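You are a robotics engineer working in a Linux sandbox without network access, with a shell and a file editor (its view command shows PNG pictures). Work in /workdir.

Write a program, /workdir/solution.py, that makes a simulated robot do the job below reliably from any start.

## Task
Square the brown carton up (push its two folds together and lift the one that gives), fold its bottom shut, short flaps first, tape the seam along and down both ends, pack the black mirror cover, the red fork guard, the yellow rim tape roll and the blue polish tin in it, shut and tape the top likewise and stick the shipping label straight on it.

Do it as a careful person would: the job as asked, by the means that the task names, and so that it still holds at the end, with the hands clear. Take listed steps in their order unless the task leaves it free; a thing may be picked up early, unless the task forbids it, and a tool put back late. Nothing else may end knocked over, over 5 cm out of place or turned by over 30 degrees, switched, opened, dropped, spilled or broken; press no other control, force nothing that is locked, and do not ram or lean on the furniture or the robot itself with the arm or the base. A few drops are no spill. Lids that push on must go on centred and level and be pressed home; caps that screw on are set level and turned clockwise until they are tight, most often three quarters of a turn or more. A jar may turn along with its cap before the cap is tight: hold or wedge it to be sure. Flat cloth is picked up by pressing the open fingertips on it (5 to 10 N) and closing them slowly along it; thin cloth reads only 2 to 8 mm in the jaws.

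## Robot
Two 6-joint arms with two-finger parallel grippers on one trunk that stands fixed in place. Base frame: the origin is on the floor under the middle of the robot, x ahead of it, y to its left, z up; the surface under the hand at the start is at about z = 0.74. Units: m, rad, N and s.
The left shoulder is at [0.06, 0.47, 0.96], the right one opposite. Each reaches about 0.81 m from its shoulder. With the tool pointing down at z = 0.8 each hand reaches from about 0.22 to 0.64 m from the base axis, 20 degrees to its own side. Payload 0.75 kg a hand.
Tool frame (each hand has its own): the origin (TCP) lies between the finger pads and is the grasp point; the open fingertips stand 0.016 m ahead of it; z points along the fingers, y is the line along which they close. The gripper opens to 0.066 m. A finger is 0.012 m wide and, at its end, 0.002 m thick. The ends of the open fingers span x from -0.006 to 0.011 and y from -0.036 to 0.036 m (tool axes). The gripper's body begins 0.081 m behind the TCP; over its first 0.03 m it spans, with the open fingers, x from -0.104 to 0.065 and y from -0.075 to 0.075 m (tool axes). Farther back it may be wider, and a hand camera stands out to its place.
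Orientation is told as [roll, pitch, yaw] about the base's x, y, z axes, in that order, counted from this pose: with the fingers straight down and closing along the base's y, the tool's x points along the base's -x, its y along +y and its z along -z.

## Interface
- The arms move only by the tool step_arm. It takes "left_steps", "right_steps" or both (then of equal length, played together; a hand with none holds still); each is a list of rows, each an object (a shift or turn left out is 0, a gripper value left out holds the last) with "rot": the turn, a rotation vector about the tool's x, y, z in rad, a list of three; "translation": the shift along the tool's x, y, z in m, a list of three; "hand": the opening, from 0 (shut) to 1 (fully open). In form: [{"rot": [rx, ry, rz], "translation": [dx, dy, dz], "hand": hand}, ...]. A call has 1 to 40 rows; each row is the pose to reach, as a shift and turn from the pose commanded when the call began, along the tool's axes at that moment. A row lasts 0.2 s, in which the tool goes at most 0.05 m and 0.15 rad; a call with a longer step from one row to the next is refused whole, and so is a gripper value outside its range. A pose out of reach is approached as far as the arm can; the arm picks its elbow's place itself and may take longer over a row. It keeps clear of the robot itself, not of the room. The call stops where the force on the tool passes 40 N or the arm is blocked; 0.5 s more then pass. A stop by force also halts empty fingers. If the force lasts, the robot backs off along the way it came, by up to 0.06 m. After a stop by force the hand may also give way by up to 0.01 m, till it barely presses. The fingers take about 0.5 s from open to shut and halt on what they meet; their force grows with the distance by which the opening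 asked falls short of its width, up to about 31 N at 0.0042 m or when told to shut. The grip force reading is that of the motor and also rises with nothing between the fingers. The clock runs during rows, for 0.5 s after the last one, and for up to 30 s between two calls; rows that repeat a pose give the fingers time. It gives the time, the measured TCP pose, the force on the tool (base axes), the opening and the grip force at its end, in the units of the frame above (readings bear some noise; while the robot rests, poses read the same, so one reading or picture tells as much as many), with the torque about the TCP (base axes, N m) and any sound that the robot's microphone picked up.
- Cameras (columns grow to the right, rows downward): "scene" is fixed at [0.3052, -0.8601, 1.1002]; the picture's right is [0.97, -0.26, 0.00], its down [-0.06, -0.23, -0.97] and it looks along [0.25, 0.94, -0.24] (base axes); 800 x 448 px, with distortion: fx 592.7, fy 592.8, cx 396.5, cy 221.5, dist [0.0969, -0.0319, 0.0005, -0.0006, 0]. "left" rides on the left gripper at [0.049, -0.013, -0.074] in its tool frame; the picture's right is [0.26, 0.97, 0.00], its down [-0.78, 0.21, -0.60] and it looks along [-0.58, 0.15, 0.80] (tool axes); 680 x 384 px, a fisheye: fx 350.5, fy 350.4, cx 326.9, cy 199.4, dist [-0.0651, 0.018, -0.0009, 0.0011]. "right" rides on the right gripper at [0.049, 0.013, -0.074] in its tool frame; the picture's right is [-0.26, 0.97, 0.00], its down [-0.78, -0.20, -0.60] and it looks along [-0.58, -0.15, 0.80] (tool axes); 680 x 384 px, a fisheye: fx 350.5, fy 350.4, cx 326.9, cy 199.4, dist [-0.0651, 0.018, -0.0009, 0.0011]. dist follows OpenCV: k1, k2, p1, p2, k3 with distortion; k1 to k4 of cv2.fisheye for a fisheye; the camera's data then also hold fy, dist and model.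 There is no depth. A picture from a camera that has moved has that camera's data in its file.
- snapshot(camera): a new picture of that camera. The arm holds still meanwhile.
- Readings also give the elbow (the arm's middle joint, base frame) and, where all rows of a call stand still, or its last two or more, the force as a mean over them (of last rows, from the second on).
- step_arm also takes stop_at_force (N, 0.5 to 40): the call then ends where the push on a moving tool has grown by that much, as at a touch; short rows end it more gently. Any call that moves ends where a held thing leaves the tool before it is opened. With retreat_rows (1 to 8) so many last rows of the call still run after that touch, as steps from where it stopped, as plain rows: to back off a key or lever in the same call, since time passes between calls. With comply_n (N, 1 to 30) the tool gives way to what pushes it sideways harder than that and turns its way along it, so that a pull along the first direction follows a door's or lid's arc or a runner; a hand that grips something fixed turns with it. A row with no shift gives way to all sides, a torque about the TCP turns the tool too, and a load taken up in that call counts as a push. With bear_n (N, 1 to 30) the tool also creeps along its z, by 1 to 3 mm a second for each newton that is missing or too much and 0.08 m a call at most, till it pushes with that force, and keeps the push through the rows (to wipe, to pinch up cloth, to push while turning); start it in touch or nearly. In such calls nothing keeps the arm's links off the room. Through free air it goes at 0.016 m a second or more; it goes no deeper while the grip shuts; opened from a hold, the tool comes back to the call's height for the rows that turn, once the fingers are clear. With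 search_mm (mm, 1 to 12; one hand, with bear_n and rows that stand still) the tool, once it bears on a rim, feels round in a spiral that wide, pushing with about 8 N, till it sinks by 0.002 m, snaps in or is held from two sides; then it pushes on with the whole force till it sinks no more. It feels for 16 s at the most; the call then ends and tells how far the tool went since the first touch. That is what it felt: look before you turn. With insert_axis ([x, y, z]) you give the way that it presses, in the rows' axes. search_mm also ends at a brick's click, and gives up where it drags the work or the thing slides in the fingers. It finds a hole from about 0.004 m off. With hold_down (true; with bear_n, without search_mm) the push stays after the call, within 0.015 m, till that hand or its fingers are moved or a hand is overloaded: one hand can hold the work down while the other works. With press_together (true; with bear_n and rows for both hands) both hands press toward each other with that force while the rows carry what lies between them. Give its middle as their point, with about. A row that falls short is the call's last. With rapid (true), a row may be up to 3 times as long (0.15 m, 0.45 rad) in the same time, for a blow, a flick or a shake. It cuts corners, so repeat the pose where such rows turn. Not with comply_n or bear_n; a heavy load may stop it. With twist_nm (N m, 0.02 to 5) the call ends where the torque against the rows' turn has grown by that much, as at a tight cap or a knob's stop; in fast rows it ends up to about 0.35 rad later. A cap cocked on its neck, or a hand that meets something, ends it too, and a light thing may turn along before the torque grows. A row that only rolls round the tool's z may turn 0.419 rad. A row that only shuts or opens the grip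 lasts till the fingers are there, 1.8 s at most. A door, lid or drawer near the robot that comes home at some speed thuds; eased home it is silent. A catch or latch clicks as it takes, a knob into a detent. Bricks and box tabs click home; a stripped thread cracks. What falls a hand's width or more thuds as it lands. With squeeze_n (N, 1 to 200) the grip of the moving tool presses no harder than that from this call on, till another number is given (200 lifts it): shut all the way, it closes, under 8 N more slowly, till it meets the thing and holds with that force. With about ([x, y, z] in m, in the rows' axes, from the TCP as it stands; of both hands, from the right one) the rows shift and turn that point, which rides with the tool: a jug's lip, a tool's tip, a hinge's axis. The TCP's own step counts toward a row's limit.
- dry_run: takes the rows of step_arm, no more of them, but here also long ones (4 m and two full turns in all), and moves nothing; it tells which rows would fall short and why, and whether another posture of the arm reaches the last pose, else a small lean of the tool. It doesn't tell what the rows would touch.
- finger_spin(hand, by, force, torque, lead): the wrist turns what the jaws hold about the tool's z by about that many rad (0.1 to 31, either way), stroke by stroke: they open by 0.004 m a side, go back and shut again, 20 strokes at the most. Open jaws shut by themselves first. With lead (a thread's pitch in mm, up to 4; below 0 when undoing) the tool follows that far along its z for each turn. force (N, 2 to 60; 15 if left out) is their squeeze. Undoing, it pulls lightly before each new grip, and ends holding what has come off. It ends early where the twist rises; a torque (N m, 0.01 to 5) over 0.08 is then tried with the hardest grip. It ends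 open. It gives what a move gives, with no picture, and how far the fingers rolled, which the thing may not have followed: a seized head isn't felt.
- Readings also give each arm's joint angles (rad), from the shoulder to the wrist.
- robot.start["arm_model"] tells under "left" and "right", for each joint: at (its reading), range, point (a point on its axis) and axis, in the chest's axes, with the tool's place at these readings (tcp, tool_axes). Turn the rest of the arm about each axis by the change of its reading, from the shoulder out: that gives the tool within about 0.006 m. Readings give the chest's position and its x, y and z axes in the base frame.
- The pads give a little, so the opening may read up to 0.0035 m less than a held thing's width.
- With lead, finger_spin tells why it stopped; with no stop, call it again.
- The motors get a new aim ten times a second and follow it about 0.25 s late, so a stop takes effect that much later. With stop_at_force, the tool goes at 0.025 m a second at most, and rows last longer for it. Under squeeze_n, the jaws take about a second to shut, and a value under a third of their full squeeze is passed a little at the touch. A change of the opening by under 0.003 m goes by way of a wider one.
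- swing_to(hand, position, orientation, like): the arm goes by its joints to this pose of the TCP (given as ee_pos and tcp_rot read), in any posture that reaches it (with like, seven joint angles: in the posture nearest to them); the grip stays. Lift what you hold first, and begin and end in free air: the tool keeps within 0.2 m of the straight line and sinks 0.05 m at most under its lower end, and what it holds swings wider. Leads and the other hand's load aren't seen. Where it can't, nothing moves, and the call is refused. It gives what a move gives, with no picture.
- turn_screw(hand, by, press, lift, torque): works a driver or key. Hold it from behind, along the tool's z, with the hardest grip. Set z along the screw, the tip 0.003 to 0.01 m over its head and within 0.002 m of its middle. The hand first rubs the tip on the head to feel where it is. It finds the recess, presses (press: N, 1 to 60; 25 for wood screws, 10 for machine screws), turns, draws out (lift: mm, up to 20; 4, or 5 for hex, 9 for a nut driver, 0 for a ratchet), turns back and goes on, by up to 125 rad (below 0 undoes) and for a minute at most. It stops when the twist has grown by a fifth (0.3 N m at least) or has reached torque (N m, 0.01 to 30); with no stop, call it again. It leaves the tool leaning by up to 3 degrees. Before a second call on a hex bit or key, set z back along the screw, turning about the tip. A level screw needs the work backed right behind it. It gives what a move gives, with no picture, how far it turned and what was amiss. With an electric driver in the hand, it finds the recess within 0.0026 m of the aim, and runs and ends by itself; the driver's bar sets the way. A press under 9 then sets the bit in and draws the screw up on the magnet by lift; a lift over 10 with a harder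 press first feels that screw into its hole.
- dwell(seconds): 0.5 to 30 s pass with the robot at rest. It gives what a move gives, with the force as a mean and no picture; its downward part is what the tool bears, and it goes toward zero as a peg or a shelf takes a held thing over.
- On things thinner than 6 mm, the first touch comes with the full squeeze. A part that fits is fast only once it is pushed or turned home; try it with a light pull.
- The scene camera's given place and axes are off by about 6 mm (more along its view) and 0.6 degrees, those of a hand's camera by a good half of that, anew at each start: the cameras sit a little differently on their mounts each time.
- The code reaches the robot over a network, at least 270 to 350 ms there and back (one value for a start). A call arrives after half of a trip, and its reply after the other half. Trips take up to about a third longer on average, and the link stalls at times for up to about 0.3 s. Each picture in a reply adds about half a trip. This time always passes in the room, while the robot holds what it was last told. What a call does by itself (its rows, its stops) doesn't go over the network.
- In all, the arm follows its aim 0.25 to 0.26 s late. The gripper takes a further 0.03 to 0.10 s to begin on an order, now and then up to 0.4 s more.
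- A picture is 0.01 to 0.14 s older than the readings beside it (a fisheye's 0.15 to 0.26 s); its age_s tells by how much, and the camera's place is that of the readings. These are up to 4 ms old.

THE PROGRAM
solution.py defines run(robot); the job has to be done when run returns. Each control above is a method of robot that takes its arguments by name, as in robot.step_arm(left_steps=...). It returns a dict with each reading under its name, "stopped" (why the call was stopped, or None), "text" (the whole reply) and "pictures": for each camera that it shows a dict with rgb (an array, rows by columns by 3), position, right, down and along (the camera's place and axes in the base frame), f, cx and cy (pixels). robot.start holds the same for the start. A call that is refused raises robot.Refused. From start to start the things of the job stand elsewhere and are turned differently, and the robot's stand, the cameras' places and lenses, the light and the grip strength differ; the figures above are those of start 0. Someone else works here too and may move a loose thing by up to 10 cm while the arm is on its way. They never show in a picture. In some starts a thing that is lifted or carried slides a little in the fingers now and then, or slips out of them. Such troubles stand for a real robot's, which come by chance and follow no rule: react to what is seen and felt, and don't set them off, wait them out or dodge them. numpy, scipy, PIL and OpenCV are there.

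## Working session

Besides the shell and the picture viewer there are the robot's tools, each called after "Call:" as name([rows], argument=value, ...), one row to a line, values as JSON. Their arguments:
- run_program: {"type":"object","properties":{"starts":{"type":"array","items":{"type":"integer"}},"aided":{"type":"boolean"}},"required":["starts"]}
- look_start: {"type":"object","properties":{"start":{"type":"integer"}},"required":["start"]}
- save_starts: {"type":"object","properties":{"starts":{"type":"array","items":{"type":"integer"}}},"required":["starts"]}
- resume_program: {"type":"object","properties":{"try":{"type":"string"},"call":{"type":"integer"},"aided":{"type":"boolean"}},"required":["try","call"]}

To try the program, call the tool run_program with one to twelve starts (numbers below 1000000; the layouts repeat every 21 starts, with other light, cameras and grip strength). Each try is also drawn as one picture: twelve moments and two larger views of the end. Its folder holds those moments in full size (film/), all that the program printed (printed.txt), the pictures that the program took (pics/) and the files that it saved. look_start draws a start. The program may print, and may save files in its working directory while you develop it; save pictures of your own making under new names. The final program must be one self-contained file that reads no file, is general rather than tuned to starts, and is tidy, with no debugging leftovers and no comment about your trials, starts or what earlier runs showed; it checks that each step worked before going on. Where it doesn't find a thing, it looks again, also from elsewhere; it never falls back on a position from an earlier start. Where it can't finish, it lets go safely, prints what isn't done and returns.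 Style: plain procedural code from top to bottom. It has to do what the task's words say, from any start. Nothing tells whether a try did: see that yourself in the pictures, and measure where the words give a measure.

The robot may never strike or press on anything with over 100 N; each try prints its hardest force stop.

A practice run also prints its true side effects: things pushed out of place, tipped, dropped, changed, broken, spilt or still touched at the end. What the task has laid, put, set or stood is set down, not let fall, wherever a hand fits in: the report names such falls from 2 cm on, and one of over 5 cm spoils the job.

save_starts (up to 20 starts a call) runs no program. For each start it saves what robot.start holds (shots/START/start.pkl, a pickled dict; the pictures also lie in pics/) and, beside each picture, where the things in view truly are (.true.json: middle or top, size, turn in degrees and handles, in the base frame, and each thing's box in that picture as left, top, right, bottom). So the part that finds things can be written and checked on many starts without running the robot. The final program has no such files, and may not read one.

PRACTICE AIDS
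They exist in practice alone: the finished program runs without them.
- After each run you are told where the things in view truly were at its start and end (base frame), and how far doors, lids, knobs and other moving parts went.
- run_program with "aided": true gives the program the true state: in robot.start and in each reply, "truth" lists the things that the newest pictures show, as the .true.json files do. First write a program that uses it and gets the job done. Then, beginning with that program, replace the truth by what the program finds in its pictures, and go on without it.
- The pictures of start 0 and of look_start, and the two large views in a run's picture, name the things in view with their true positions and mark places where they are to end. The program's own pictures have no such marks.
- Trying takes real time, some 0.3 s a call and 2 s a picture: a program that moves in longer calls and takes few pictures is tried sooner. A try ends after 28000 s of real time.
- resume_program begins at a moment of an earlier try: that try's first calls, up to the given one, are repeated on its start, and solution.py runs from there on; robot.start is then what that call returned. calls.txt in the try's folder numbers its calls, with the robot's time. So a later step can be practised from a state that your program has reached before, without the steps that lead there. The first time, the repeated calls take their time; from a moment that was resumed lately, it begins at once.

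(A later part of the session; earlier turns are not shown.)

```bash
cd /workdir; cat src/d_steps.py src/e_tape.py
```

```text
# ---------------------------------------------------------------- squaring the carton

def fold_pose(s, place, angle, push, lift=0.0, gap=0.0):
    """A hand against the lying carton's left or right fold, when its walls are raised by `angle`."""
    u = level(place[2])
    foot = vec(place[0], place[1], TABLE) - 0.018 * np.cross(u, Z) + u * (0.15 * np.cos(np.radians(angle)) + 0.01 * np.sin(np.radians(angle)) - 0.174)
    left = foot + 0.21 * u + Z * np.interp(angle, [15, 30], [0.004, 0.007])
    right = foot + 0.15 * leaning(-u, Z, angle) + 0.002 * Z
    force = s * push * unit(right - left)
    if s > 0:
        force = force - Z * np.interp(angle, [2, 10, 30], [2, 1, 0]) * (lift == 0)
        return *placed(BACK_EDGE, inward(u, np.interp(angle, [20, 70], [67, 48])), left + lift * Z + gap * u / 10), force
    return *placed(BACK_EDGE, inward(-u, np.interp(angle, [10, 20, 40], [62, 66, 76])), right + lift * Z - gap * u), force


def diagonal(angle):
    """How far apart the two folds are when the walls are raised by `angle`."""
    return 2 * np.linalg.norm(LONG * X + SHORT * level(angle))


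def corner_pose(s, middle, line, angle, tipped, slope, push, gap=0.0):
    """A hand at one of the two folds, the carton held between them along `line` and tipped about that."""
    out = s * level(line)
    R = inward(out, slope, turn(level(line), tipped) @ -Z)
    return *placed(BACK_EDGE, R, middle + out * (diagonal(angle) / 2 - 0.003 + gap)), -out * push


def slant(angle):
    """By how much the line through the two folds is turned from the long walls."""
    return heading(LONG * X + SHORT * level(angle))


def stand_up(place, stand):
    """Push the folds of the lying carton together, lift it between them and stand it on its top flaps."""
    for _ in range(4):
        angle = max(place[3], 2)
        travel_both(lambda s, *stage: fold_pose(s, place, *stage), (angle, 0, 0.12, 0.015), (angle, 0), (30, 0))
        both(lambda s: fold_pose(s, place, angle, 0, 0.04, 0.015), (), grip=dict.fromkeys(SIDE, 0.75), rest=1)
        checked = fit_lying([see(hand) for hand in SIDE], place)
        if checked is not None and np.linalg.norm((checked - place)[:2]) < 0.006:
            break
        place = find_lying(place)
        if place is None:
            return False
    raising = [(a, min(16, 4 / np.sin(np.radians(a)))) for a in (8, 15, 20, 30) if a > angle]
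    lifted = vec(place[0], place[1], TABLE + 0.08) - 0.018 * level(place[2] - 90)
    high = vec(stand[0], stand[1], TABLE + 0.2)
    tipping = [(high, stand[2], 60 + a / 3, a, 35 - a / 6, 5) for a in range(15, 91, 15)]
    return (both(lambda s, *stage: fold_pose(s, place, *stage), (angle, 0, 0.02, 0.015), (angle, 0, 0, 0.015), (angle, 0), (angle, 6), pace=0.008)
            and both(lambda s, *stage: fold_pose(s, place, *stage), *raising, (max(angle, 30), 8), pace=0.012, rest=1)
            and both(corner_pose, (lifted, place[2], max(angle + 5, 45), 0, 55, 6), pace=0.012)
            and both(corner_pose, (high, stand[2], 60, 0, 35, 6), *tipping, pace=0.015)
            and both(corner_pose, (vec(stand[0], stand[1], TABLE + 0.146), stand[2], 90, 90, 20, 4), pace=0.012))


def overbend(middle, line, angle):
    """Push the standing carton's folds together past square, so that it springs back to square, and let go."""
    both(corner_pose, (middle, line, angle - 6, 90, 20, 4), pace=0.008, rest=5)
    both(corner_pose, (middle, line, 80, 90, 20, 0.5), (middle, line, 80, 90, 20, 0, 0.02), pace=0.008)
    both(corner_pose, (middle + 0.04 * Z, line, 80, 90, 20, 0, 0.06))


def square_up(place, stand):
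    """Square the carton up and stand it on its top flaps. Gives it as it stands."""
    place, bend = np.r_[place, 2], 129
    for _ in range(3):
        stand_up(place, stand)
        overbend(vec(stand[0], stand[1], TABLE + 0.146), stand[2], bend)
        box = find_standing(carton_at(stand[0], stand[1], stand[2] - slant(90) + 180, UPTURNED, [0] * 4))
        if box:
            break
        state.box = None
        place = find_lying(place)
        if place is None:
            raise Trouble("the carton was lost while it was squared up")
    else:
        raise Trouble("the carton does not open")
    for _ in range(3):
        if abs(box.skew) < 5:
            return box
        middle, line = vec(*box.at[:2], TABLE + 0.146), wrap(box.angle + slant(90 + box.skew), 180) % 180
        bend = min(bend - box.skew, 134) if box.skew < 0 else 100
        travel_both(corner_pose, (middle + 0.04 * Z, line, 70, 90, 20, 0, 0.06), (middle, line, bend, 90, 20, 0))
        both(corner_pose, (middle, line, 90 + box.skew, 90, 20, 0, 0.02), (middle, line, 90 + box.skew, 90, 20, 2), pace=0.012, grip=dict.fromkeys(SIDE, 0.75))
        overbend(middle, line, bend)
        box = refind(box)
    raise Trouble("the carton does not stay square")


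def bring_to(box, site):
    """Turn and shift the empty carton to the site, by its standing left flap."""
    def pose(share, lift):
        n = level(box.angle + share * wrap(site[2] - box.angle) - 90)
        at = box.at + share * (vec(site[0], site[1], box.at[2]) - box.at)
        return at + n * (SHORT + CARD / 2) + Z * (0.0545 + lift), tool_axes(-Z, np.cross(Z, n))

    for _ in range(3):
        if np.linalg.norm(box.at[:2] - site[:2]) < 0.012 and abs(wrap(site[2] - box.angle)) < 4:
            return box
        park("right")
        travel("left", pose(0, 0.06), pose(0, 0), pose(1, 0))
        move("left", pose(0, 0), grip=1, pace=0.02)
        set_grip("left", 0)
        move("left", *[pose(share, 0.002) for share in (0.25, 0.5, 0.75, 1)], pose(1, 0), pace=0.012)
        set_grip("left", 1)
        move("left", pose(1, 0.06))
        box = refind(carton_at(*site, box.at[2], box.flaps))
    raise Trouble("the carton could not be brought to its place")


# ---------------------------------------------------------------- flaps

def splay_pose(s, box, angle, radius, push, lift=0.0):
    """A shut hand against the inside of a long flap that leans out by `angle`."""
    out = s * box.n
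    point = box.at + out * SHORT + radius * leaning(Z, out, angle) + lift * Z
    return *placed(BACK_EDGE, inward(out, np.interp(angle, [-8, 20], [70, 75])) @ ROLLED, point), push * leaning(out, -Z, angle)


def splay(box):
    """Bend the long flaps out of the way."""
    stages = [(box, -8, 0.06, 0, 0.06), (box, -8, 0.06, 0), (box, 5, 0.058, 1), (box, 20, 0.055, 2), (box, 35, 0.053, 3),
              (box, 50, 0.05, 3), (box, 65, 0.05, 3), (box, 78, 0.05, 3)]
    go({hand: [aim(hand)] for hand in SIDE}, dict.fromkeys(SIDE, 0), rest=2)
    travel_both(splay_pose, *stages)
    both(splay_pose, *stages[1:], pace=0.012, rest=10)
    both(splay_pose, (box, 55, 0.055, 0), (box, 35, 0.06, 0), (box, 25, 0.07, 0), (box, 25, 0.07, 0, 0.05), pace=0.015)
    box = refind(box, [0, 0, -37, -37])
    if box.flaps[2:].max() > -20:
        raise Trouble("the long flaps do not stay open")
    return box


def flap_pose(hinge, out, angle, radius, slope, push):
    """A shut hand on the outside of a flap that is folded in by `angle`."""
    face = leaning(out, Z, angle)
    edge = CAMERA_EDGE if angle > slope else BACK_EDGE
    point = hinge + (radius + CAMERA_EDGE[0] - edge[0]) * leaning(Z, -out, angle) + CARD * face
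    return *placed(edge, inward(out, slope), point), -push * face


def short_flap_pose(s, box, angle, press, lift=0.0):
    """The left hand on the near short flap, from its end; the right hand on the far one, from the side."""
    out, push = s * box.d, press * np.interp(angle, [0, 25], [1, 3])
    hinge = box.at + out * LONG + 0.02 * box.n + (lift - CARD) * Z
    if s > 0:
        return flap_pose(hinge, out, angle, 0.048, np.interp(angle, [0, 115, 140], [45, 50, 63]), push)
    R = turn(np.cross(Z, out), np.interp(angle, [0, 90, 140], [24, 12, 0])) @ inward(-box.n, np.interp(angle, [0, 75], [50, 65]))
    point = hinge + np.interp(angle, [45, 90], [0.06, 0.054]) * leaning(Z, -out, angle) + CARD * leaning(out, Z, angle)
    return *placed(CAMERA_EDGE + 0.002 * np.sign(R[:, 1] @ -out) * Y, R, point), -push * leaning(out, Z, angle)


def long_flap_pose(s, box, angle, press, lift=0.0, gap=0.0):
    hinge = box.at + s * box.n * (SHORT + gap) + lift * Z
    return flap_pose(hinge, s * box.n, angle, 0.05, 45, press * np.interp(angle, [-40, 0], [1, 4]))


def fold_short_flaps(box):
    """Press the short flaps well past level and hold them there, so that they stay down. Tells whether they went."""
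    stages = [(box, angle, 1) for angle in (*range(0, 90, 15), *np.linspace(90, 143, 5))]
    go({hand: [aim(hand)] for hand in SIDE}, dict.fromkeys(SIDE, 0), rest=2)
    travel_both(short_flap_pose, (box, -17, 0, 0.05), *stages)
    went = both(short_flap_pose, (box, -15, 0), *stages, pace=0.01, rest=1) and max(map(lag, SIDE)) < 0.012
    if went:
        state.robot.dwell(seconds=30)
    both(short_flap_pose, *[(box, angle, 0) for angle in range(130, 59, -14)], (box, 60, 0, 0.06), pace=0.012)
    return went


def fold_long_flaps(box):
    """Press the long flaps flat over the short ones and hold them there. Tells whether they went."""
    stages = [(box, angle, 1) for angle in (-40, -20, *range(0, 91, 15))]
    travel_both(long_flap_pose, (box, -55, 0, 0.1, 0.05), *stages)
    both(long_flap_pose, (box, -55, 0, 0, 0.05), (box, -55, 0))
    went = both(long_flap_pose, *stages[:5], pace=0.01, rest=1) and max(map(lag, SIDE)) < 0.015
    went = went and both(long_flap_pose, *stages[5:], pace=0.008, rest=1) and max(map(lag, SIDE)) < 0.012
    if went:
        state.robot.dwell(seconds=30)
        both(long_flap_pose, *[(box, angle, 0) for angle in (75, 60, 45)], pace=0.01)
    both(long_flap_pose, (box, 30, 0), (box, 30, 0, 0.06, 0.03), pace=0.015)
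    return went


def fold_flaps(box):
    """Fold the short flaps and then the long ones, which stay up a little till they are taped."""
    for _ in range(3):
        if fold_short_flaps(box):
            box = refind(box, [88, 88, *box.flaps[2:]])
            if fold_long_flaps(box):
                box = refind(box, [88, 88, 52, 52])
                if box.flaps[2:].min() > 35:
                    return box
        box = splay(refind(box))
    raise Trouble("the flaps do not fold")


# ---------------------------------------------------------------- turning the carton over

def hug_pose(s, middle, n, turned, push, gap=0.0):
    """A hand against the middle of a long wall. The left one turns the carton, the right one is the pivot."""
    turned *= s > 0
    slope = 40 - 0.4 * turned
    R = inward(s * n, slope, turn(n, -turned) @ -Z) @ ROLLED
    edge = TIP + (CAMERA_EDGE - TIP) * np.clip(slope / 10, -1, 1)
    return *placed(edge, R, middle + s * n * (SHORT + CARD + gap)), -s * n * push + 0.4 * Z * (middle[2] > 0.9)


def turn_over(box, site):
    """Turn the carton from its top flaps onto its taped bottom."""
    held, n = box.at - 0.0625 * Z, level(site[2] - 90)
    high, low = vec(site[0] + 0.012, site[1] + 0.025, 0.94), vec(site[0], site[1], UPRIGHT - 0.037)
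    stages = [(held + 0.09 * Z, box.n, 0, 0, 0.07), (held, box.n, 0, 0, 0.02), (held, box.n, 0, 6)]
    stages += [(high, n, turned, 6) for turned in range(0, 181, 15)] + [(low + 0.02 * Z, n, 180, 6), (low, n, 180, 6)]
    travel_both(hug_pose, *stages)
    both(hug_pose, stages[1], grip={"left": 1, "right": 0})
    both(hug_pose, stages[2], pace=0.008)
    both(hug_pose, stages[3], pace=0.015)
    both(hug_pose, *stages[4:-2])
    both(hug_pose, *stages[-2:], pace=0.01, rest=1)
    both(hug_pose, (low, n, 180, 0, 0.02), (low + 0.14 * Z, n, 180, 0, 0.06), pace=0.015)
    return refind(carton_at(*site, UPRIGHT, [0] * 4))


# ---------------------------------------------------------------- taping

def gun_grasp(gun, slope, lift=0.0, load=0.0, along=-0.036):
    """The right hand on the handle of the gun as it lies on the table."""
    R = turn(Z, gun.angle)
    return gun.at + R @ vec(along, GUN_HANDLE[1], lift - 0.006), R @ inward(-X, slope) @ ROLLED, load * Z


def gun_frame(box, along, height, lean, side=0.0, cant=0.0):
    """The gun's roller and axes over the seam: so far from the far end and above the flaps, its handle leaning ahead."""
    nose = -leaning(Z, box.d, lean)
    roller = box.at + (along - LONG - CARD) * box.d + (height + CARD / 2) * Z + side * box.n
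    return roller, np.column_stack([nose, np.cross(-box.n, nose), -box.n]) @ turn(Y, cant)


def gun_pose(held, frame, push=0 * Z):
    """The hand's pose that puts the gun into a frame with its roller pushing; `held` is the hand's pose in the gun's frame."""
    roller, axes = frame
    tcp, weight = roller + axes @ (held[0] - GUN_ROLLER), GUN_WEIGHT * Z
    return tcp, axes @ held[1], np.r_[push + weight, np.cross(roller - tcp, push) + np.cross(axes @ (0.03 * X - held[0]), weight)]


def settled_grip():
    """The hand's pose in the gun's frame, once the gun has swung in the fingers till its handle rests on the hand."""
    return vec(-0.0515, -0.0175, -0.0205), inward(-X, 42.5) @ ROLLED


def holds_gun():
    return width("right") > 0.012


def take_gun(box):
    """Find the gun and lift it. Gives where it lay."""
    for _ in range(4):
        gun = seek("right", "tape gun", spot_gun, [(0.38, -0.27), (0.3, -0.36), (0.48, -0.36), (0.3, -0.14), (0.5, -0.14), (0.38, 0.1)], 0.3)
        later = [gun_pose(settled_grip(), gun_frame(box, *stage)) for stage in ((-0.04, 0.06, 0), (0, -0.05, 0), (0.24, -0.01, 58))]
        travel("right", gun_grasp(gun, 80, 0.09), gun_grasp(gun, 80), gun_grasp(gun, 80, 0.2), *later)
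        move("right", gun_grasp(gun, 80, 0.07), grip=1, rest=1)
        if not still_there(see("right"), gun.handle):
            continue
        move("right", gun_grasp(gun, 80), pace=0.012)
        set_grip("right", 0, squeeze_n=12)
        if holds_gun():
            move("right", gun_grasp(gun, 80, 0.04, 2), gun_grasp(gun, 80, 0.15, GUN_WEIGHT), pace=0.012, rest=2)
        set_grip("right", 0, squeeze_n=200)
        if holds_gun():
            return gun
        set_grip("right", 1)
    raise Trouble("the tape gun could not be picked up")


def return_gun(gun):
    """Lay the gun down where it lay."""
    move("right", gun_grasp(gun, 70, 0.22, GUN_WEIGHT, -0.04), gun_grasp(gun, 70, 0.11, GUN_WEIGHT, -0.04))
    set_grip("right", 0, squeeze_n=14)
    move("right", gun_grasp(gun, 72, 0.02, 2, -0.04), gun_grasp(gun, 72, 0, 0, -0.04), pace=0.01, rest=1)
    set_grip("right", 1, squeeze_n=200)
    move("right", gun_grasp(gun, 72, 0.15, 0, -0.04))


def sight_gun(frame):
    """The hand's pose in the gun's frame as the left camera sees it, the gun being about in `frame`, or None."""
    def moved(x):
        axes = frame[1] @ turn(Y, x[2])
        return frame[0] + frame[1] @ vec(x[0], 0, x[1]), axes

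    def shape(x):
        roller, axes = moved(x)
        roll, nose = drum(GUN_ROLL, 0.053, 0.024), drum(GUN_ROLLER, 0.0125, 0.024)
        return [roller + (solid - GUN_ROLLER) @ axes.T for solid in (roll, np.vstack([nose, drum(GUN_ROLL - 0.04 * Y, 0.012, 0.024)]))]

    view = see("left")
    for shift in (0, 0.025, -0.025):
        x, agreeing = fit_shape([view], shape, [0, shift, np.degrees(-shift / 0.19)], [0.015, 0.02, 5], is_tape)
        if agreeing > 0.6:
            (roller, axes), (tcp, R) = moved(x), where("right")
            return GUN_ROLLER + axes.T @ (tcp - roller), axes.T @ R
    return None


def straddle_pose(box, lift, push=0.0, along=0.06, yaw=0.0):
    """The open left hand on both long flaps, astride the seam near the near end."""
    return *placed(CAMERA_EDGE, inward(level(box.angle + yaw), 50), box.at + along * box.d + (lift + CARD / 2) * Z), -push * Z


def steady_pose(box, lift, push=0.0, side=0.055):
    """The open left hand on the left flap, clear of the gun's way."""
    return *placed(CAMERA_EDGE, inward(box.n, 35), box.at + side * box.n + (lift + CARD / 2) * Z), -push * Z


def lay_tape(box):
    """Roll one strip up the far end, along the seam and down the near end, and cut it, while the left hand holds the carton."""
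    def roll(*stages, pace=0.01):
        poses = [gun_pose(held, gun_frame(box, *stage), push) for push, *stage in stages]
        return move("right", *poses, pace=pace, rest=2) and holds_gun()

    held, free, d, end = settled_grip(), 0 * Z, box.d, 2 * (LONG + CARD)
    travel("left", straddle_pose(box, 0.11), straddle_pose(box, 0), steady_pose(box, 0))
    move("left", straddle_pose(box, 0.06), grip=1)
    move("left", straddle_pose(box, 0, 3), straddle_pose(box, 0, 16), pace=0.012)
    over = (-0.035, 0.035, 6)
    laid = roll((free, -0.04, 0.09, 0, -0.08), (free, *over), pace=0.03)
    for _ in range(2):
        seen = laid and sight_gun(gun_frame(box, *over))
        held, laid = seen or held, bool(seen)
        laid = laid and roll((free, *over))
    laid = (laid and roll((free, -0.03, -0.046, 0), pace=0.02)
            and roll((5 * d, 0.005, -0.042, 0), (5 * d, 0.005, 0, 2), (free, 0.008, 0.004, 4), (free, 0.008, 0.022, 6), (free, 0.018, 0.02, 6))
            and roll((d - 5 * Z, 0.02, 0.013, 6), (-5 * Z, 0.08, 0.013, 8)))
    move("left", straddle_pose(box, 0), straddle_pose(box, 0.03, 0, 0.08), pace=0.01)
    if laid:
        move("left", shifted(straddle_pose(box, 0.04, 0, 0.06, -45), 0.09 * box.n), steady_pose(box, 0.03, 0, 0.07))
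        move("left", steady_pose(box, 0), steady_pose(box, 0, 18), pace=0.012)
        laid = (roll((-5 * Z, 0.15, 0.013, 40), (-5 * Z, end - 0.03, 0.013, 58, 0.003), (-5 * Z, end - 0.003, 0.013, 58, 0.003))
                and roll((-Z, end + 0.028, 0.014, 58, 0.005), (free, end + 0.028, -0.008, 58, 0.007, CANT))
                and roll((-4.5 * d, end + 0.008, -0.008, 58, 0.007, CANT), (-4.5 * d, end + 0.008, -0.041, 58, 0.005, CANT))
                and roll((-4.5 * d, end + 0.008, -0.041, 36, 0.005, CANT))
                and roll((free, end + 0.035, -0.041, 36, 0.005, CANT), (free, end + 0.035, 0.05, 36)))
        move("left", steady_pose(box, 0), steady_pose(box, 0.1, 0, 0.12))
    if not laid:
        move("right", (*shifted(aim("right"), 0.09 * Z), GUN_WEIGHT * Z * holds_gun()), pace=0.015)
    move("right", (*shifted(aim("right"), -0.2 * box.n + 0.04 * Z), GUN_WEIGHT * Z * holds_gun()))


CANT = 4


def shows_tape(view, middles, across):
    """Whether a strip through these points is more orange than the card beside it, nearly all the way."""
    pixels = np.array([project(view, middles + v * across) for v in (-0.05, -0.012, -0.006, 0.006, 0.012, 0.05)])
    tone = sample(view.tone, pixels, -9.0)
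    orange = tone[..., 0] - tone[..., 1]
    seen = (tone[..., 2] > HIDDEN).all(0)
    return seen.mean() > 0.5 and (np.median(orange[1:-1], 0) > np.minimum(orange[0], orange[-1]) + 0.15)[seen].mean() > 0.85


def is_taped(box):
    """Look whether tape runs along the seam and down both ends."""
    if box.flaps[2:].min() < 80:
        return False
    for hand, s, azimuth in (("left", 1, -65), ("right", -1, 135)):
        end = box.at + s * box.d * (LONG + CARD)
        view, = look_at(end - s * 0.02 * box.d, {hand: azimuth}, 52, 0.24)
        if not (shows_tape(view, np.linspace(end - 0.008 * Z, end - 0.03 * Z, 12), box.n)
                and shows_tape(view, np.linspace(end - s * 0.008 * box.d, box.at, 30) + CARD / 2 * Z, box.n)):
            return False
    return True


def tape_seam(box):
    """Tape the folded flaps shut and put the gun back."""
    for _ in range(4):
        gun = take_gun(box)
        state.gun_home = state.gun_home or gun
        lay_tape(box)
        if holds_gun():
            return_gun(state.gun_home)
        box = refind(box, [90, 90, 80, 80])
        if is_taped(box):
            return box
    raise Trouble("the tape does not lie along the seam and down both ends")
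```

```bash
cd /workdir; cat src/f_pack.py src/g_run.py src/z_dev.py cals.py tv.py lg mm.py; cat exp.py | head -50
```

```text
# ---------------------------------------------------------------- packing

def clearance(pose, points):
    """How far the hand stays from some points."""
    local = (points - pose[0]) @ pose[1]
    return min(np.linalg.norm(np.maximum(np.maximum(low - local, local - high), 0), axis=1).min() for low, high in HAND_BLOCKS)


def plan_grasp(box, thing, offset, ways, placing):
    """The poses that take a thing off the table: the grasp, drawn back along the fingers, and high above."""
    solids = standing_shape(np.r_[box.at[:2], box.angle, 0, box.flaps], box.at[2])
    points = np.concatenate([np.linspace(a, b, 12) for solid in solids for a, b in combinations(solid, 2)])
    plans = []
    for lean, x in product((20, 30, 40), ways):
        grasp = vec(*(thing.at - offset * x)[:2], TABLE + 0.022), inward(x, 90 - lean)
        back = shifted(grasp, -0.08 * grasp[1][:, 2])
        poses = [grasp, back, (vec(*back[0][:2], 0.96), back[1])]
        clear = min(clearance(between(a, b, t), points) for a, b in zip(poses, poses[1:]) for t in (0, 0.3, 0.6))
        plans.append((min(clear, 0.02) * 5 + min(room("left", poses + placing)[0], 0.15) - 0.002 * lean + 0.001 * (x @ box.n), poses))
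    return max(plans, key=lambda plan: plan[0])[1]


def pack_one(box, name, test, size, offset, along, roll, height):
    """Take one thing off the table and set it down in the carton, `along` from its middle toward the near end."""
    R = turn(box.n, roll) @ inward(box.n, 70)
    inside = vec(*box.at[:2], height) + along * box.d - 0.025 * box.n
    above = inside - 0.25 * along * box.d
    placing = [(vec(*above[:2], 0.96), R), (above + 0.01 * Z, R), (inside, R)]
    places = [(0.34, 0.34), (0.5, 0.44), (0.56, 0.25), (0.36, 0.52), (0.62, 0.08), (0.66, 0.42), (0.3, 0.2), (0.42, 0.22), (0.55, 0.56)]
    for _ in range(5):
        thing = seek("left", name, lambda view: spot(view, test, TABLE + size[2] / 2, *size[:2]), places, 0.22)
        ways = [thing.along, -thing.along] if offset else [level(a) for a in range(0, 360, 20)]
        grasp, back, high = plan_grasp(box, thing, offset, ways, placing)
        travel("left", high, back, grasp, back, high, *placing)
        move("left", back, grip=1, rest=1)
        if not still_there(see("left"), thing):
            continue
        move("left", grasp, pace=0.01, rest=1)
        set_grip("left", 0, squeeze_n=15)
        if (width("left") > 0.015 and move("left", back, pace=0.015) and move("left", high, placing[0]) and width("left") > 0.015
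                and move("left", *placing[1:], pace=0.015, rest=1) and width("left") > 0.015 and lag("left") < 0.01):
            set_grip("left", min(1.0, (width("left") + 0.012) / OPENING), squeeze_n=200)
            move("left", shifted(placing[1], 0.01 * Z), placing[0], pace=0.02)
            return
        if width("left") > 0.015:
            move("left", (vec(*aim("left")[0][:2], 0.96), aim("left")[1]), high, back, grasp, pace=0.02)
        set_grip("left", 1, squeeze_n=200)
    raise Trouble(f"the {name} could not be put in")


def pack(box):
    """Put the long things across the carton's ends, the roll between them and the tin on the roll."""
    park("right")
    pack_one(box, "mirror cover", is_black, (0.102, 0.049, 0.03), 0.012, 0.042, 12, 0.779)
    pack_one(box, "fork guard", is_red, (0.13, 0.042, 0.025), 0.024, -0.06, -25, 0.778)
    pack_one(box, "rim tape roll", is_yellow, (0.056, 0.056, 0.02), 0.0, -0.01, 0, 0.776)
    pack_one(box, "polish tin", is_blue, (0.056, 0.056, 0.028), 0.0, -0.01, 0, 0.792)
    return refind(box)


# ---------------------------------------------------------------- the label

def tab_pose(point, along, slope):
    """The right fingertips at a point, pointing along the label and closing from above and below."""
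    return placed(TIP, tool_axes(leaning(along, -Z, slope), np.cross(Z, along)), point)


def spot_label(view):
    return spot(view, is_white, 0.815, 0.114, 0.076)


def take_label(laying):
    """Pinch the end of the label that stands out of its feeder and lift it off."""
    for _ in range(3):
        label = seek("right", "label", spot_label, [(0.58, -0.22), (0.68, -0.24), (0.56, -0.34), (0.56, -0.1), (0.45, -0.25)], 0.24)
        along = label.along * np.sign(label.along[0])
        front, inside, high = (tab_pose(label.at + (u - 0.057) * along + z * Z, along, 40) for u, z in ((-0.015, 0.003), (0.012, 0.003), (0, 0.14)))
        travel("right", shifted(front, 0.07 * Z), front, inside, high, laying)
        move("right", shifted(front, 0.05 * Z), grip=0.5, rest=1)
        if is_white(tones_at(see("right"), label.at + 0.7 * (np.c_[label.points, [0.815] * len(label.points)] - label.at))).mean() < 0.5:
            continue
        move("right", front, inside, pace=0.008, rest=1)
        set_grip("right", 0)
        return move("right", shifted(inside, 0.04 * Z), high, pace=0.008)
    raise Trouble("the label could not be taken")


def held_label(x, pose):
    """Corners of the label in the hand; x holds how far it stands out, its shift to the side, its turn and how it droops."""
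    tip, side, along = pose[0] + pose[1] @ TIP, pose[1][:, 0], pose[1][:, 2]
    along, side = leaning(along, side, x[2]), leaning(side, -along, x[2])
    down = np.cross(along, side) * np.sign(np.cross(along, side) @ -Z)
    start = tip + x[1] * side
    return np.array([start + x[0] * t * leaning(along, down, x[3] * t ** 0.5) + s * 0.038 * side for t in (0.15, 0.55, 1) for s in (1, -1)])


def dab_pose(box, point, lift, push=0.0):
    """The left fingertips on the label, one beside the other along the seam."""
    return *placed(CAMERA_EDGE, inward(box.n, 65), point + lift * Z), -push * Z


def stick_label(box):
    """Lay the label along the right long flap, its far end first, and press it on all over."""
    middle, along = box.at - 0.036 * box.n + CARD / 2 * Z, -box.d
    hover = tab_pose(middle - 0.025 * along + 0.105 * Z, along, 32)
    park("left")
    for _ in range(3):
        take_label(hover)
        move("right", hover, rest=1)
        views = look_at(middle + 0.02 * along + 0.06 * Z, {"left": box.angle + 130}, 50, 0.24)
        x, agreeing = fit_shape(views, lambda x: [held_label(x, where("right"))], [0.107, 0, 0, 13], [0.006, 0.01, 5, 2], is_white)
        if agreeing > 0.6:
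            break
        set_grip("right", 1)
    else:
        raise Trouble("the label does not stay in the fingers")

    def laying(height, back=0.0):
        reach = np.sqrt((x[0] - 0.001) ** 2 - min(height, 0.072) ** 2) + back
        point = middle + (0.057 - reach) * along - x[1] * np.cross(Z, along) + height * Z
        return placed(TIP, tab_pose(point, along, 32)[1] @ turn(Y, -x[2]), point)

    far = middle + 0.035 * along
    travel("left", dab_pose(box, far + 0.09 * box.n, 0.08), dab_pose(box, far, 0))
    move("right", *[laying(height) for height in (0.09, 0.075, 0.06, 0.045, 0.025, 0.012)], pace=0.008, rest=1)
    move("left", dab_pose(box, far, 0.03), grip=0)
    move("left", dab_pose(box, far, 0), dab_pose(box, far, 0, 5), pace=0.012, rest=1)
    set_grip("right", 0.15)
    move("right", laying(0.016, 0.015), laying(0.032, 0.035), pace=0.006)
    move("right", laying(0.12, 0.08))
    move("left", dab_pose(box, far, 0), dab_pose(box, far, 0.02), pace=0.012)
    park("right")
    move("left", dab_pose(box, middle, 0.02), grip=0.4)
    spots = [middle + u * along + v * box.n for v in (0, -0.026, 0.026) for u in (0.029, 0, -0.029)]
    move("left", *[dab_pose(box, at, *stage) for at in spots for stage in ((0.015,), (0, 1), (0, 7), (0, 7), (0,), (0.015,))], pace=0.012)
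    view, = look_at(middle, {"left": -70}, 70, 0.26)
    label = spot(view, is_white, middle[2], 0.114, 0.076)
    if not label or np.linalg.norm(label.at - middle) > 0.03 or abs(label.along @ box.n) > 0.1:
        raise Trouble("the label does not lie straight on the carton")


# ---------------------------------------------------------------- the job

def choose_places(place):
    """Where to stand the carton up, and where to fold, tape and pack it, clear of the other things."""
    free = free_table(place)
    bent = np.array([a * LONG * X + b * SHORT * level(130) for a, b in ((1, 1), (1, -1), (-1, -1), (-1, 1))]) @ turn(Z, -slant(130)).T
    square = np.array([vec(a * LONG, b * SHORT, 0) for a, b in ((1, 1), (1, -1), (-1, -1), (-1, 1))])
    stand = roomiest(free, list(product((0.36, 0.35, 0.37), (0.02, 0, -0.02, 0.04, 0.06), (90, 80, 100))), bent, 0.025)
    site = roomiest(free, list(product((0.362, 0.355, 0.37), (-0.02, -0.03, -0.01, 0), (158, 155))), square, 0.05)
    return np.array(stand), np.array(site)


def let_go():
    """Lay the gun down if it is still held, and take the hands clear."""
    if state.gun_home and holds_gun() and width("right") < 0.03:
        return_gun(state.gun_home)
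    for hand in SIDE:
        set_grip(hand, 1, squeeze_n=200)
        park(hand)


def run(robot):
    begin(robot)
    state.gun_home = None
    left_to_do = ["squaring up", "folding the bottom", "taping the bottom", "packing", "folding the top", "taping the top", "labelling"]
    try:
        place = calibrate()
        stand, site = choose_places(place)
        box = square_up(place, stand)
        left_to_do.pop(0)
        box = fold_flaps(splay(bring_to(box, site)))
        left_to_do.pop(0)
        box = tape_seam(box)
        left_to_do.pop(0)
        box = pack(splay(bring_to(turn_over(box, site), site)))
        left_to_do.pop(0)
        box = fold_flaps(box)
        left_to_do.pop(0)
        box = tape_seam(box)
        left_to_do.pop(0)
        stick_label(box)
    except (Trouble, robot.Refused) as trouble:
        print(f"Stopped: {trouble}. Not done: {', '.join(left_to_do)}.")
    let_go()


# ================= DEV ONLY
import builtins, pickle, time
np.set_printoptions(precision=3, suppress=True, linewidth=170)
LOG = open('log.txt', 'w') if __name__ != 'dev' else None
def log(*a):
    builtins.print(*a, file=LOG, flush=True)
DEV = SimpleNamespace(n=0, verbose=True, pics=[], servo=[])
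class Spy:
    def __init__(self, robot): self.r = robot; self.start = robot.start; self.Refused = robot.Refused
    def __getattr__(self, name):
        def call(**kw):
            r = getattr(self.r, name)(**kw); DEV.n += 1; DEV.last = r
            keep={k:v for k,v in vars(state).items() if k not in ('robot','reply') and not k.startswith('view')}
            pickle.dump(keep,open('state_%d.pkl'%(BASE+DEV.n),'wb'))
            extra = [l for l in r['text'].split('\n') if not l.startswith(('t:', 'left_', 'right_', 'chest', 'left joints', 'right joints', 'taken', 'stops so far'))]
            if getattr(DEV,'quiet',0): extra=[l for l in extra if not l.startswith('heard')]
            if extra and name != 'snapshot': log('   !! #%d' % (BASE+DEV.n), extra)
            return r
        return call
def truth(r=None):
    return {t['name'].replace('brown carton ', ''): t for t in (r or DEV.last).get('truth', [])}
def show(tag='', what=('wall', 'flap', 'carton', 'gun'), hands='lr'):
    out = []
    for n, t in sorted(truth().items()):
        if not any(w in n for w in what) or "leaflet" in n: continue
        if 'now' in t: out.append('%s %d' % (''.join(w[0] for w in n.split()).upper(), t['now']))
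        else: out.append('%s %s y%d t%s' % (n.split()[-1], t.get('centre', t.get('top')), t['yaw'], t.get('tilt')))
    hs = []
    for h in SIDE:
        if h[0] in hands: hs.append('%s e%s F%s w%.0f' % (h[0].upper(), ((where(h)[0] - aim(h)[0]) * 1000).round(0).astype(int), np.round(state.reply[h + '_ft_force']).astype(int), width(h) * 1000))
    log('#%d %s' % (BASE+DEV.n, tag), ' '.join(hs), '|', ', '.join(out))
def snap(c='scene'):
    return state.robot.snapshot(camera=c)
def set_cal(cal):
    for h in SIDE:
        a = state.arm[h]; a.offset, a.mount = np.radians(cal[h][:6]), np.array(cal[h][6:]) / 1000; a.target = a.target + a.offset
def get_cal():
    return {h: np.r_[np.degrees(state.arm[h].offset), state.arm[h].mount * 1000].round(2).tolist() for h in SIDE}

_play=play
def play(c,g,o):
    r=_play(c,g,o)
    if r:
        for h in c:
            a=state.arm[h]; DEV.servo.append((h,read_joints(h),inverse(h,a.command,a.target),a.way.copy(),np.r_[state.reply[h+'_ft_force'],state.reply[h+'_moment']]))
        pickle.dump(DEV.servo,open('servo.pkl','wb'))
    return r
_look=look
def look(hand):
    v=_look(hand); DEV.pics.append(dict(n=DEV.n,hand=hand,pose=v.pose,joints=v.joints,lens={k:x for k,x in v.lens.items()},truth=DEV.last.get('truth',[]),white=state.white[hand],hands={h:where(h) for h in SIDE},widths={h:width(h) for h in SIDE}))
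    pickle.dump(DEV.pics[-1],open('view%03d.pkl'%DEV.n,'wb'))
    return v
def load_view(f):
    d=pickle.load(open(f,'rb')); v=SimpleNamespace(**d)
    v.rgb = cv2.GaussianBlur(v.lens["rgb"].astype(np.float32), (0, 0), 0.8)
    logs = np.log(cv2.GaussianBlur(v.rgb, (0, 0), 0.9) + 4)
    v.tone = (np.dstack([logs[..., 0] - logs[..., 1], logs[..., 2] - logs[..., 1], logs[..., 1]])-v.white).astype(np.float32)
    v.T={t['name'].replace('brown carton ', ''): t for t in v.truth}
    return v
def cs(d): return np.cos(np.radians(d)),np.sin(np.radians(d))
def theta():
    T=truth()
    for n in ('right wall','left wall'):
        if n in T: return T[n]['now']
    return 180-T['back wall']['now'] if 'back wall' in T else -1
def tips(opening):
    return np.array([[x,s*(0.033*opening+t),0.016] for x in(-0.001,0.0094) for s in(1,-1) for t in (0,0.002)])
def onfloor(point,R,p,opening):
    """point above p, lowest fingertip corner at p's height"""
    pose=placed(point,R,p); low=(tips(opening)@R.T)[:,2].min()+pose[0][2]
    return pose[0]+Z*(p[2]-low),R

SAVED=None; BASE=0
def resume(robot):
    begin(Spy(robot)); DEV.last=robot.start
    if SAVED: vars(state).update(pickle.loads(SAVED))
    else: set_cal(CAL[3][0])
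def compliance(hand,q=None):
    q=state.arm[hand].target if q is None else q
    p=forward(hand,q)[0]; J=np.array([forward(hand,q+1e-5*e)[0]-p for e in np.eye(6)]).T/1e-5
    return J@np.diag(1/STIFFNESS)@J.T
CAL={11:({'left':[1.05,0.37,-0.61,-2.57,-0.49,1.34,0.97,-1.52,1.82,3.51,-2.94,-1.37],'right':[-0.58,-0.06,-0.37,1.85,0.61,0.28,0.91,-1.44,4.12,-1.28,-4.73,-6.04]},[0.302,0.104,90.75]),
3:({'left':[-0.76,0.2,-0.32,-0.03,1.28,-1.99,-3.09,0.24,1.33,-8.44,-11.84,1.98],'right':[0.74,0.21,-0.37,0.5,-2.14,1.9,-0.84,-1.07,-3.13,2.68,-0.42,-4.31]},[0.381,0.074,90.9]),
6:({'left':[0.37,-0.08,0.39,-2.58,0.96,3.9,1.88,-0.67,-2.62,-0.43,1.41,-4.27],'right':[0.68,0.59,-1.08,0.24,-0.48,-0.6,-1.86,-0.82,-1.94,-6.53,-0.53,1.11]},[0.449,0.033,92.8])}
def boot(robot, need=None):
    begin(Spy(robot)); DEV.last=robot.start
    k=need
    cal,place=CAL[k]
    for hand in SIDE: swing(hand, (vec(0.33, 0.36 * SIDE[hand], 1.06), DOWN))
    set_cal(cal)
    return vec(*place)
def which(robot):
    t=truth(robot.start)['brown carton']; c=np.array(t['centre'])+0.075*turn(Z,t['yaw'])@X
    return min(CAL,key=lambda k:np.linalg.norm(np.array(CAL[k][1][:2])-c[:2]))
from dev import *
import glob
from cals import CAL
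from mont import mont
state.arm={h:SimpleNamespace(mount=np.array(CAL[3][0][h][6:])/1000) for h in SIDE}
def V(run): 
    out=[]
    for f in sorted(glob.glob('runs/%s*/view*.pkl'%run)):
        v=load_view(f); v.f=f
        out.append(hide_fingers(v,getattr(v,'widths',{}).get(v.hand,0.066)))
    return out
def draw(v,solids=None,test=None,s=1):
    a=v.lens['rgb'][...,::-1].copy(); h=v.tone[...,2]<HIDDEN; a[h]=a[h]//2+np.array([60,0,0],np.uint8)
    if test is not None:
        for c in cv2.findContours(test(v.tone).astype(np.uint8),cv2.RETR_LIST,cv2.CHAIN_APPROX_NONE)[0]: cv2.drawContours(a,[c],0,(255,0,255),1)
    if solids is not None:
        d=outline(v,solids)
        for p in project(v,d[0]@np.concatenate(solids)): cv2.circle(a,(int(round(p[0])),int(round(p[1]))),1,(0,255,255),-1)
    return a
#!/bin/bash
d=$(ls -d /workdir/runs/* | sort -t/ -k4 -n | tail -1); [ -n "$2" ] && d=$(ls -d /workdir/runs/$2*|tail -1); echo $d; cat $d/log.txt | sed 's/[A-Z][BT]F -\?0, //g; s/BW [0-9]*, //; s/LW [0-9]*, //' | cut -c1-${1:-200}; tail -15 $d/printed.txt
# usage: mm.py x0 x1 y0 y1 scale cols nscene [hand n] : scene crops + last hand pictures of last run
import sys,glob,cv2,numpy as np
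from mont import *
a=sys.argv; d=sorted(glob.glob('runs/*'),key=lambda s:int(s.split('/')[1].split('_')[0]))[-1]
x0,x1,y0,y1=map(int,a[1:5]); s=float(a[5])
g=sorted(glob.glob(d+'/pics/*scene.png'),key=lambda x:int(x.split('/')[-1].split('_')[0]))[-int(a[7]):]
mont([cv2.resize(np.clip(cv2.imread(x)[y0:y1,x0:x1]*1.25,0,255).astype(np.uint8),None,fx=s,fy=s,interpolation=cv2.INTER_AREA if s<1 else cv2.INTER_CUBIC) for x in g],'tmp/m1.png',int(a[6]),None,[x.split('/')[-1][:4] for x in g])
if len(a)>8:
    f=sorted(glob.glob(d+'/pics/*%s.png'%a[8]),key=lambda x:int(x.split('/')[-1].split('_')[0]))[-int(a[9]):]
    A=cv2.imread('tmp/m1.png'); b=np.hstack([cv2.imread(x) for x in f]); k=min(1,A.shape[1]/b.shape[1]); b=cv2.resize(b,None,fx=k,fy=k,interpolation=cv2.INTER_AREA); w=max(A.shape[1],b.shape[1])
    cv2.imwrite('tmp/m1.png',np.vstack([np.pad(x,((0,0),(0,w-x.shape[1]),(0,0))) for x in (A,b)]))
def run(robot):
    resume(robot)
    c=vec(0.365,-0.023,0.849); d=turn(Z,160)@X; n=np.cross(d,Z); a=-d; side=1
    M=c-0.036*n; far=M+0.057*a
    def T(dist,h,el): return tab_pose(far-dist*a+h*Z,a,el,side)
    def L(u,v,h,F=0): return (*placed(vec(0.0094,0,0.016),tool_axes(-n*cs(55)[0]-Z*cs(55)[1],n),M+u*a+v*n+h*Z),-F*Z)
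    move('left',shifted(aim('left'),0.15*Y))
    swing('left',L(0.04,0.12,0.15),L(0.04,0,0)); move('left',L(0.04,0.09,0.08),grip=0)
    def P(tag): look('left'); snap(); lab(tag)
    move('right',T(0.077,0.13,32)); P('over')
    for h in (0.075,0.06,0.045,0.025,0.01):
        move('right',T(np.sqrt(0.101**2-min(h,0.068)**2),h,32),pace=0.008,rest=1); P('h%g'%h)
    move('left',L(0.035,0,0.02),L(0.035,0,0),L(0.035,0,0,4),pace=0.012,rest=1); P('press')
    set_grip('right',0.15); P('open')
    move('right',T(0.115,0.014,32),pace=0.006,rest=1); P('back')
    move('right',T(0.135,0.03,32),pace=0.006,rest=1); P('back')
    move('right',T(0.16,0.12,32)); P('away')
    move('left',L(0.035,0,0),L(0.035,0.05,0.08)); P('off')
```

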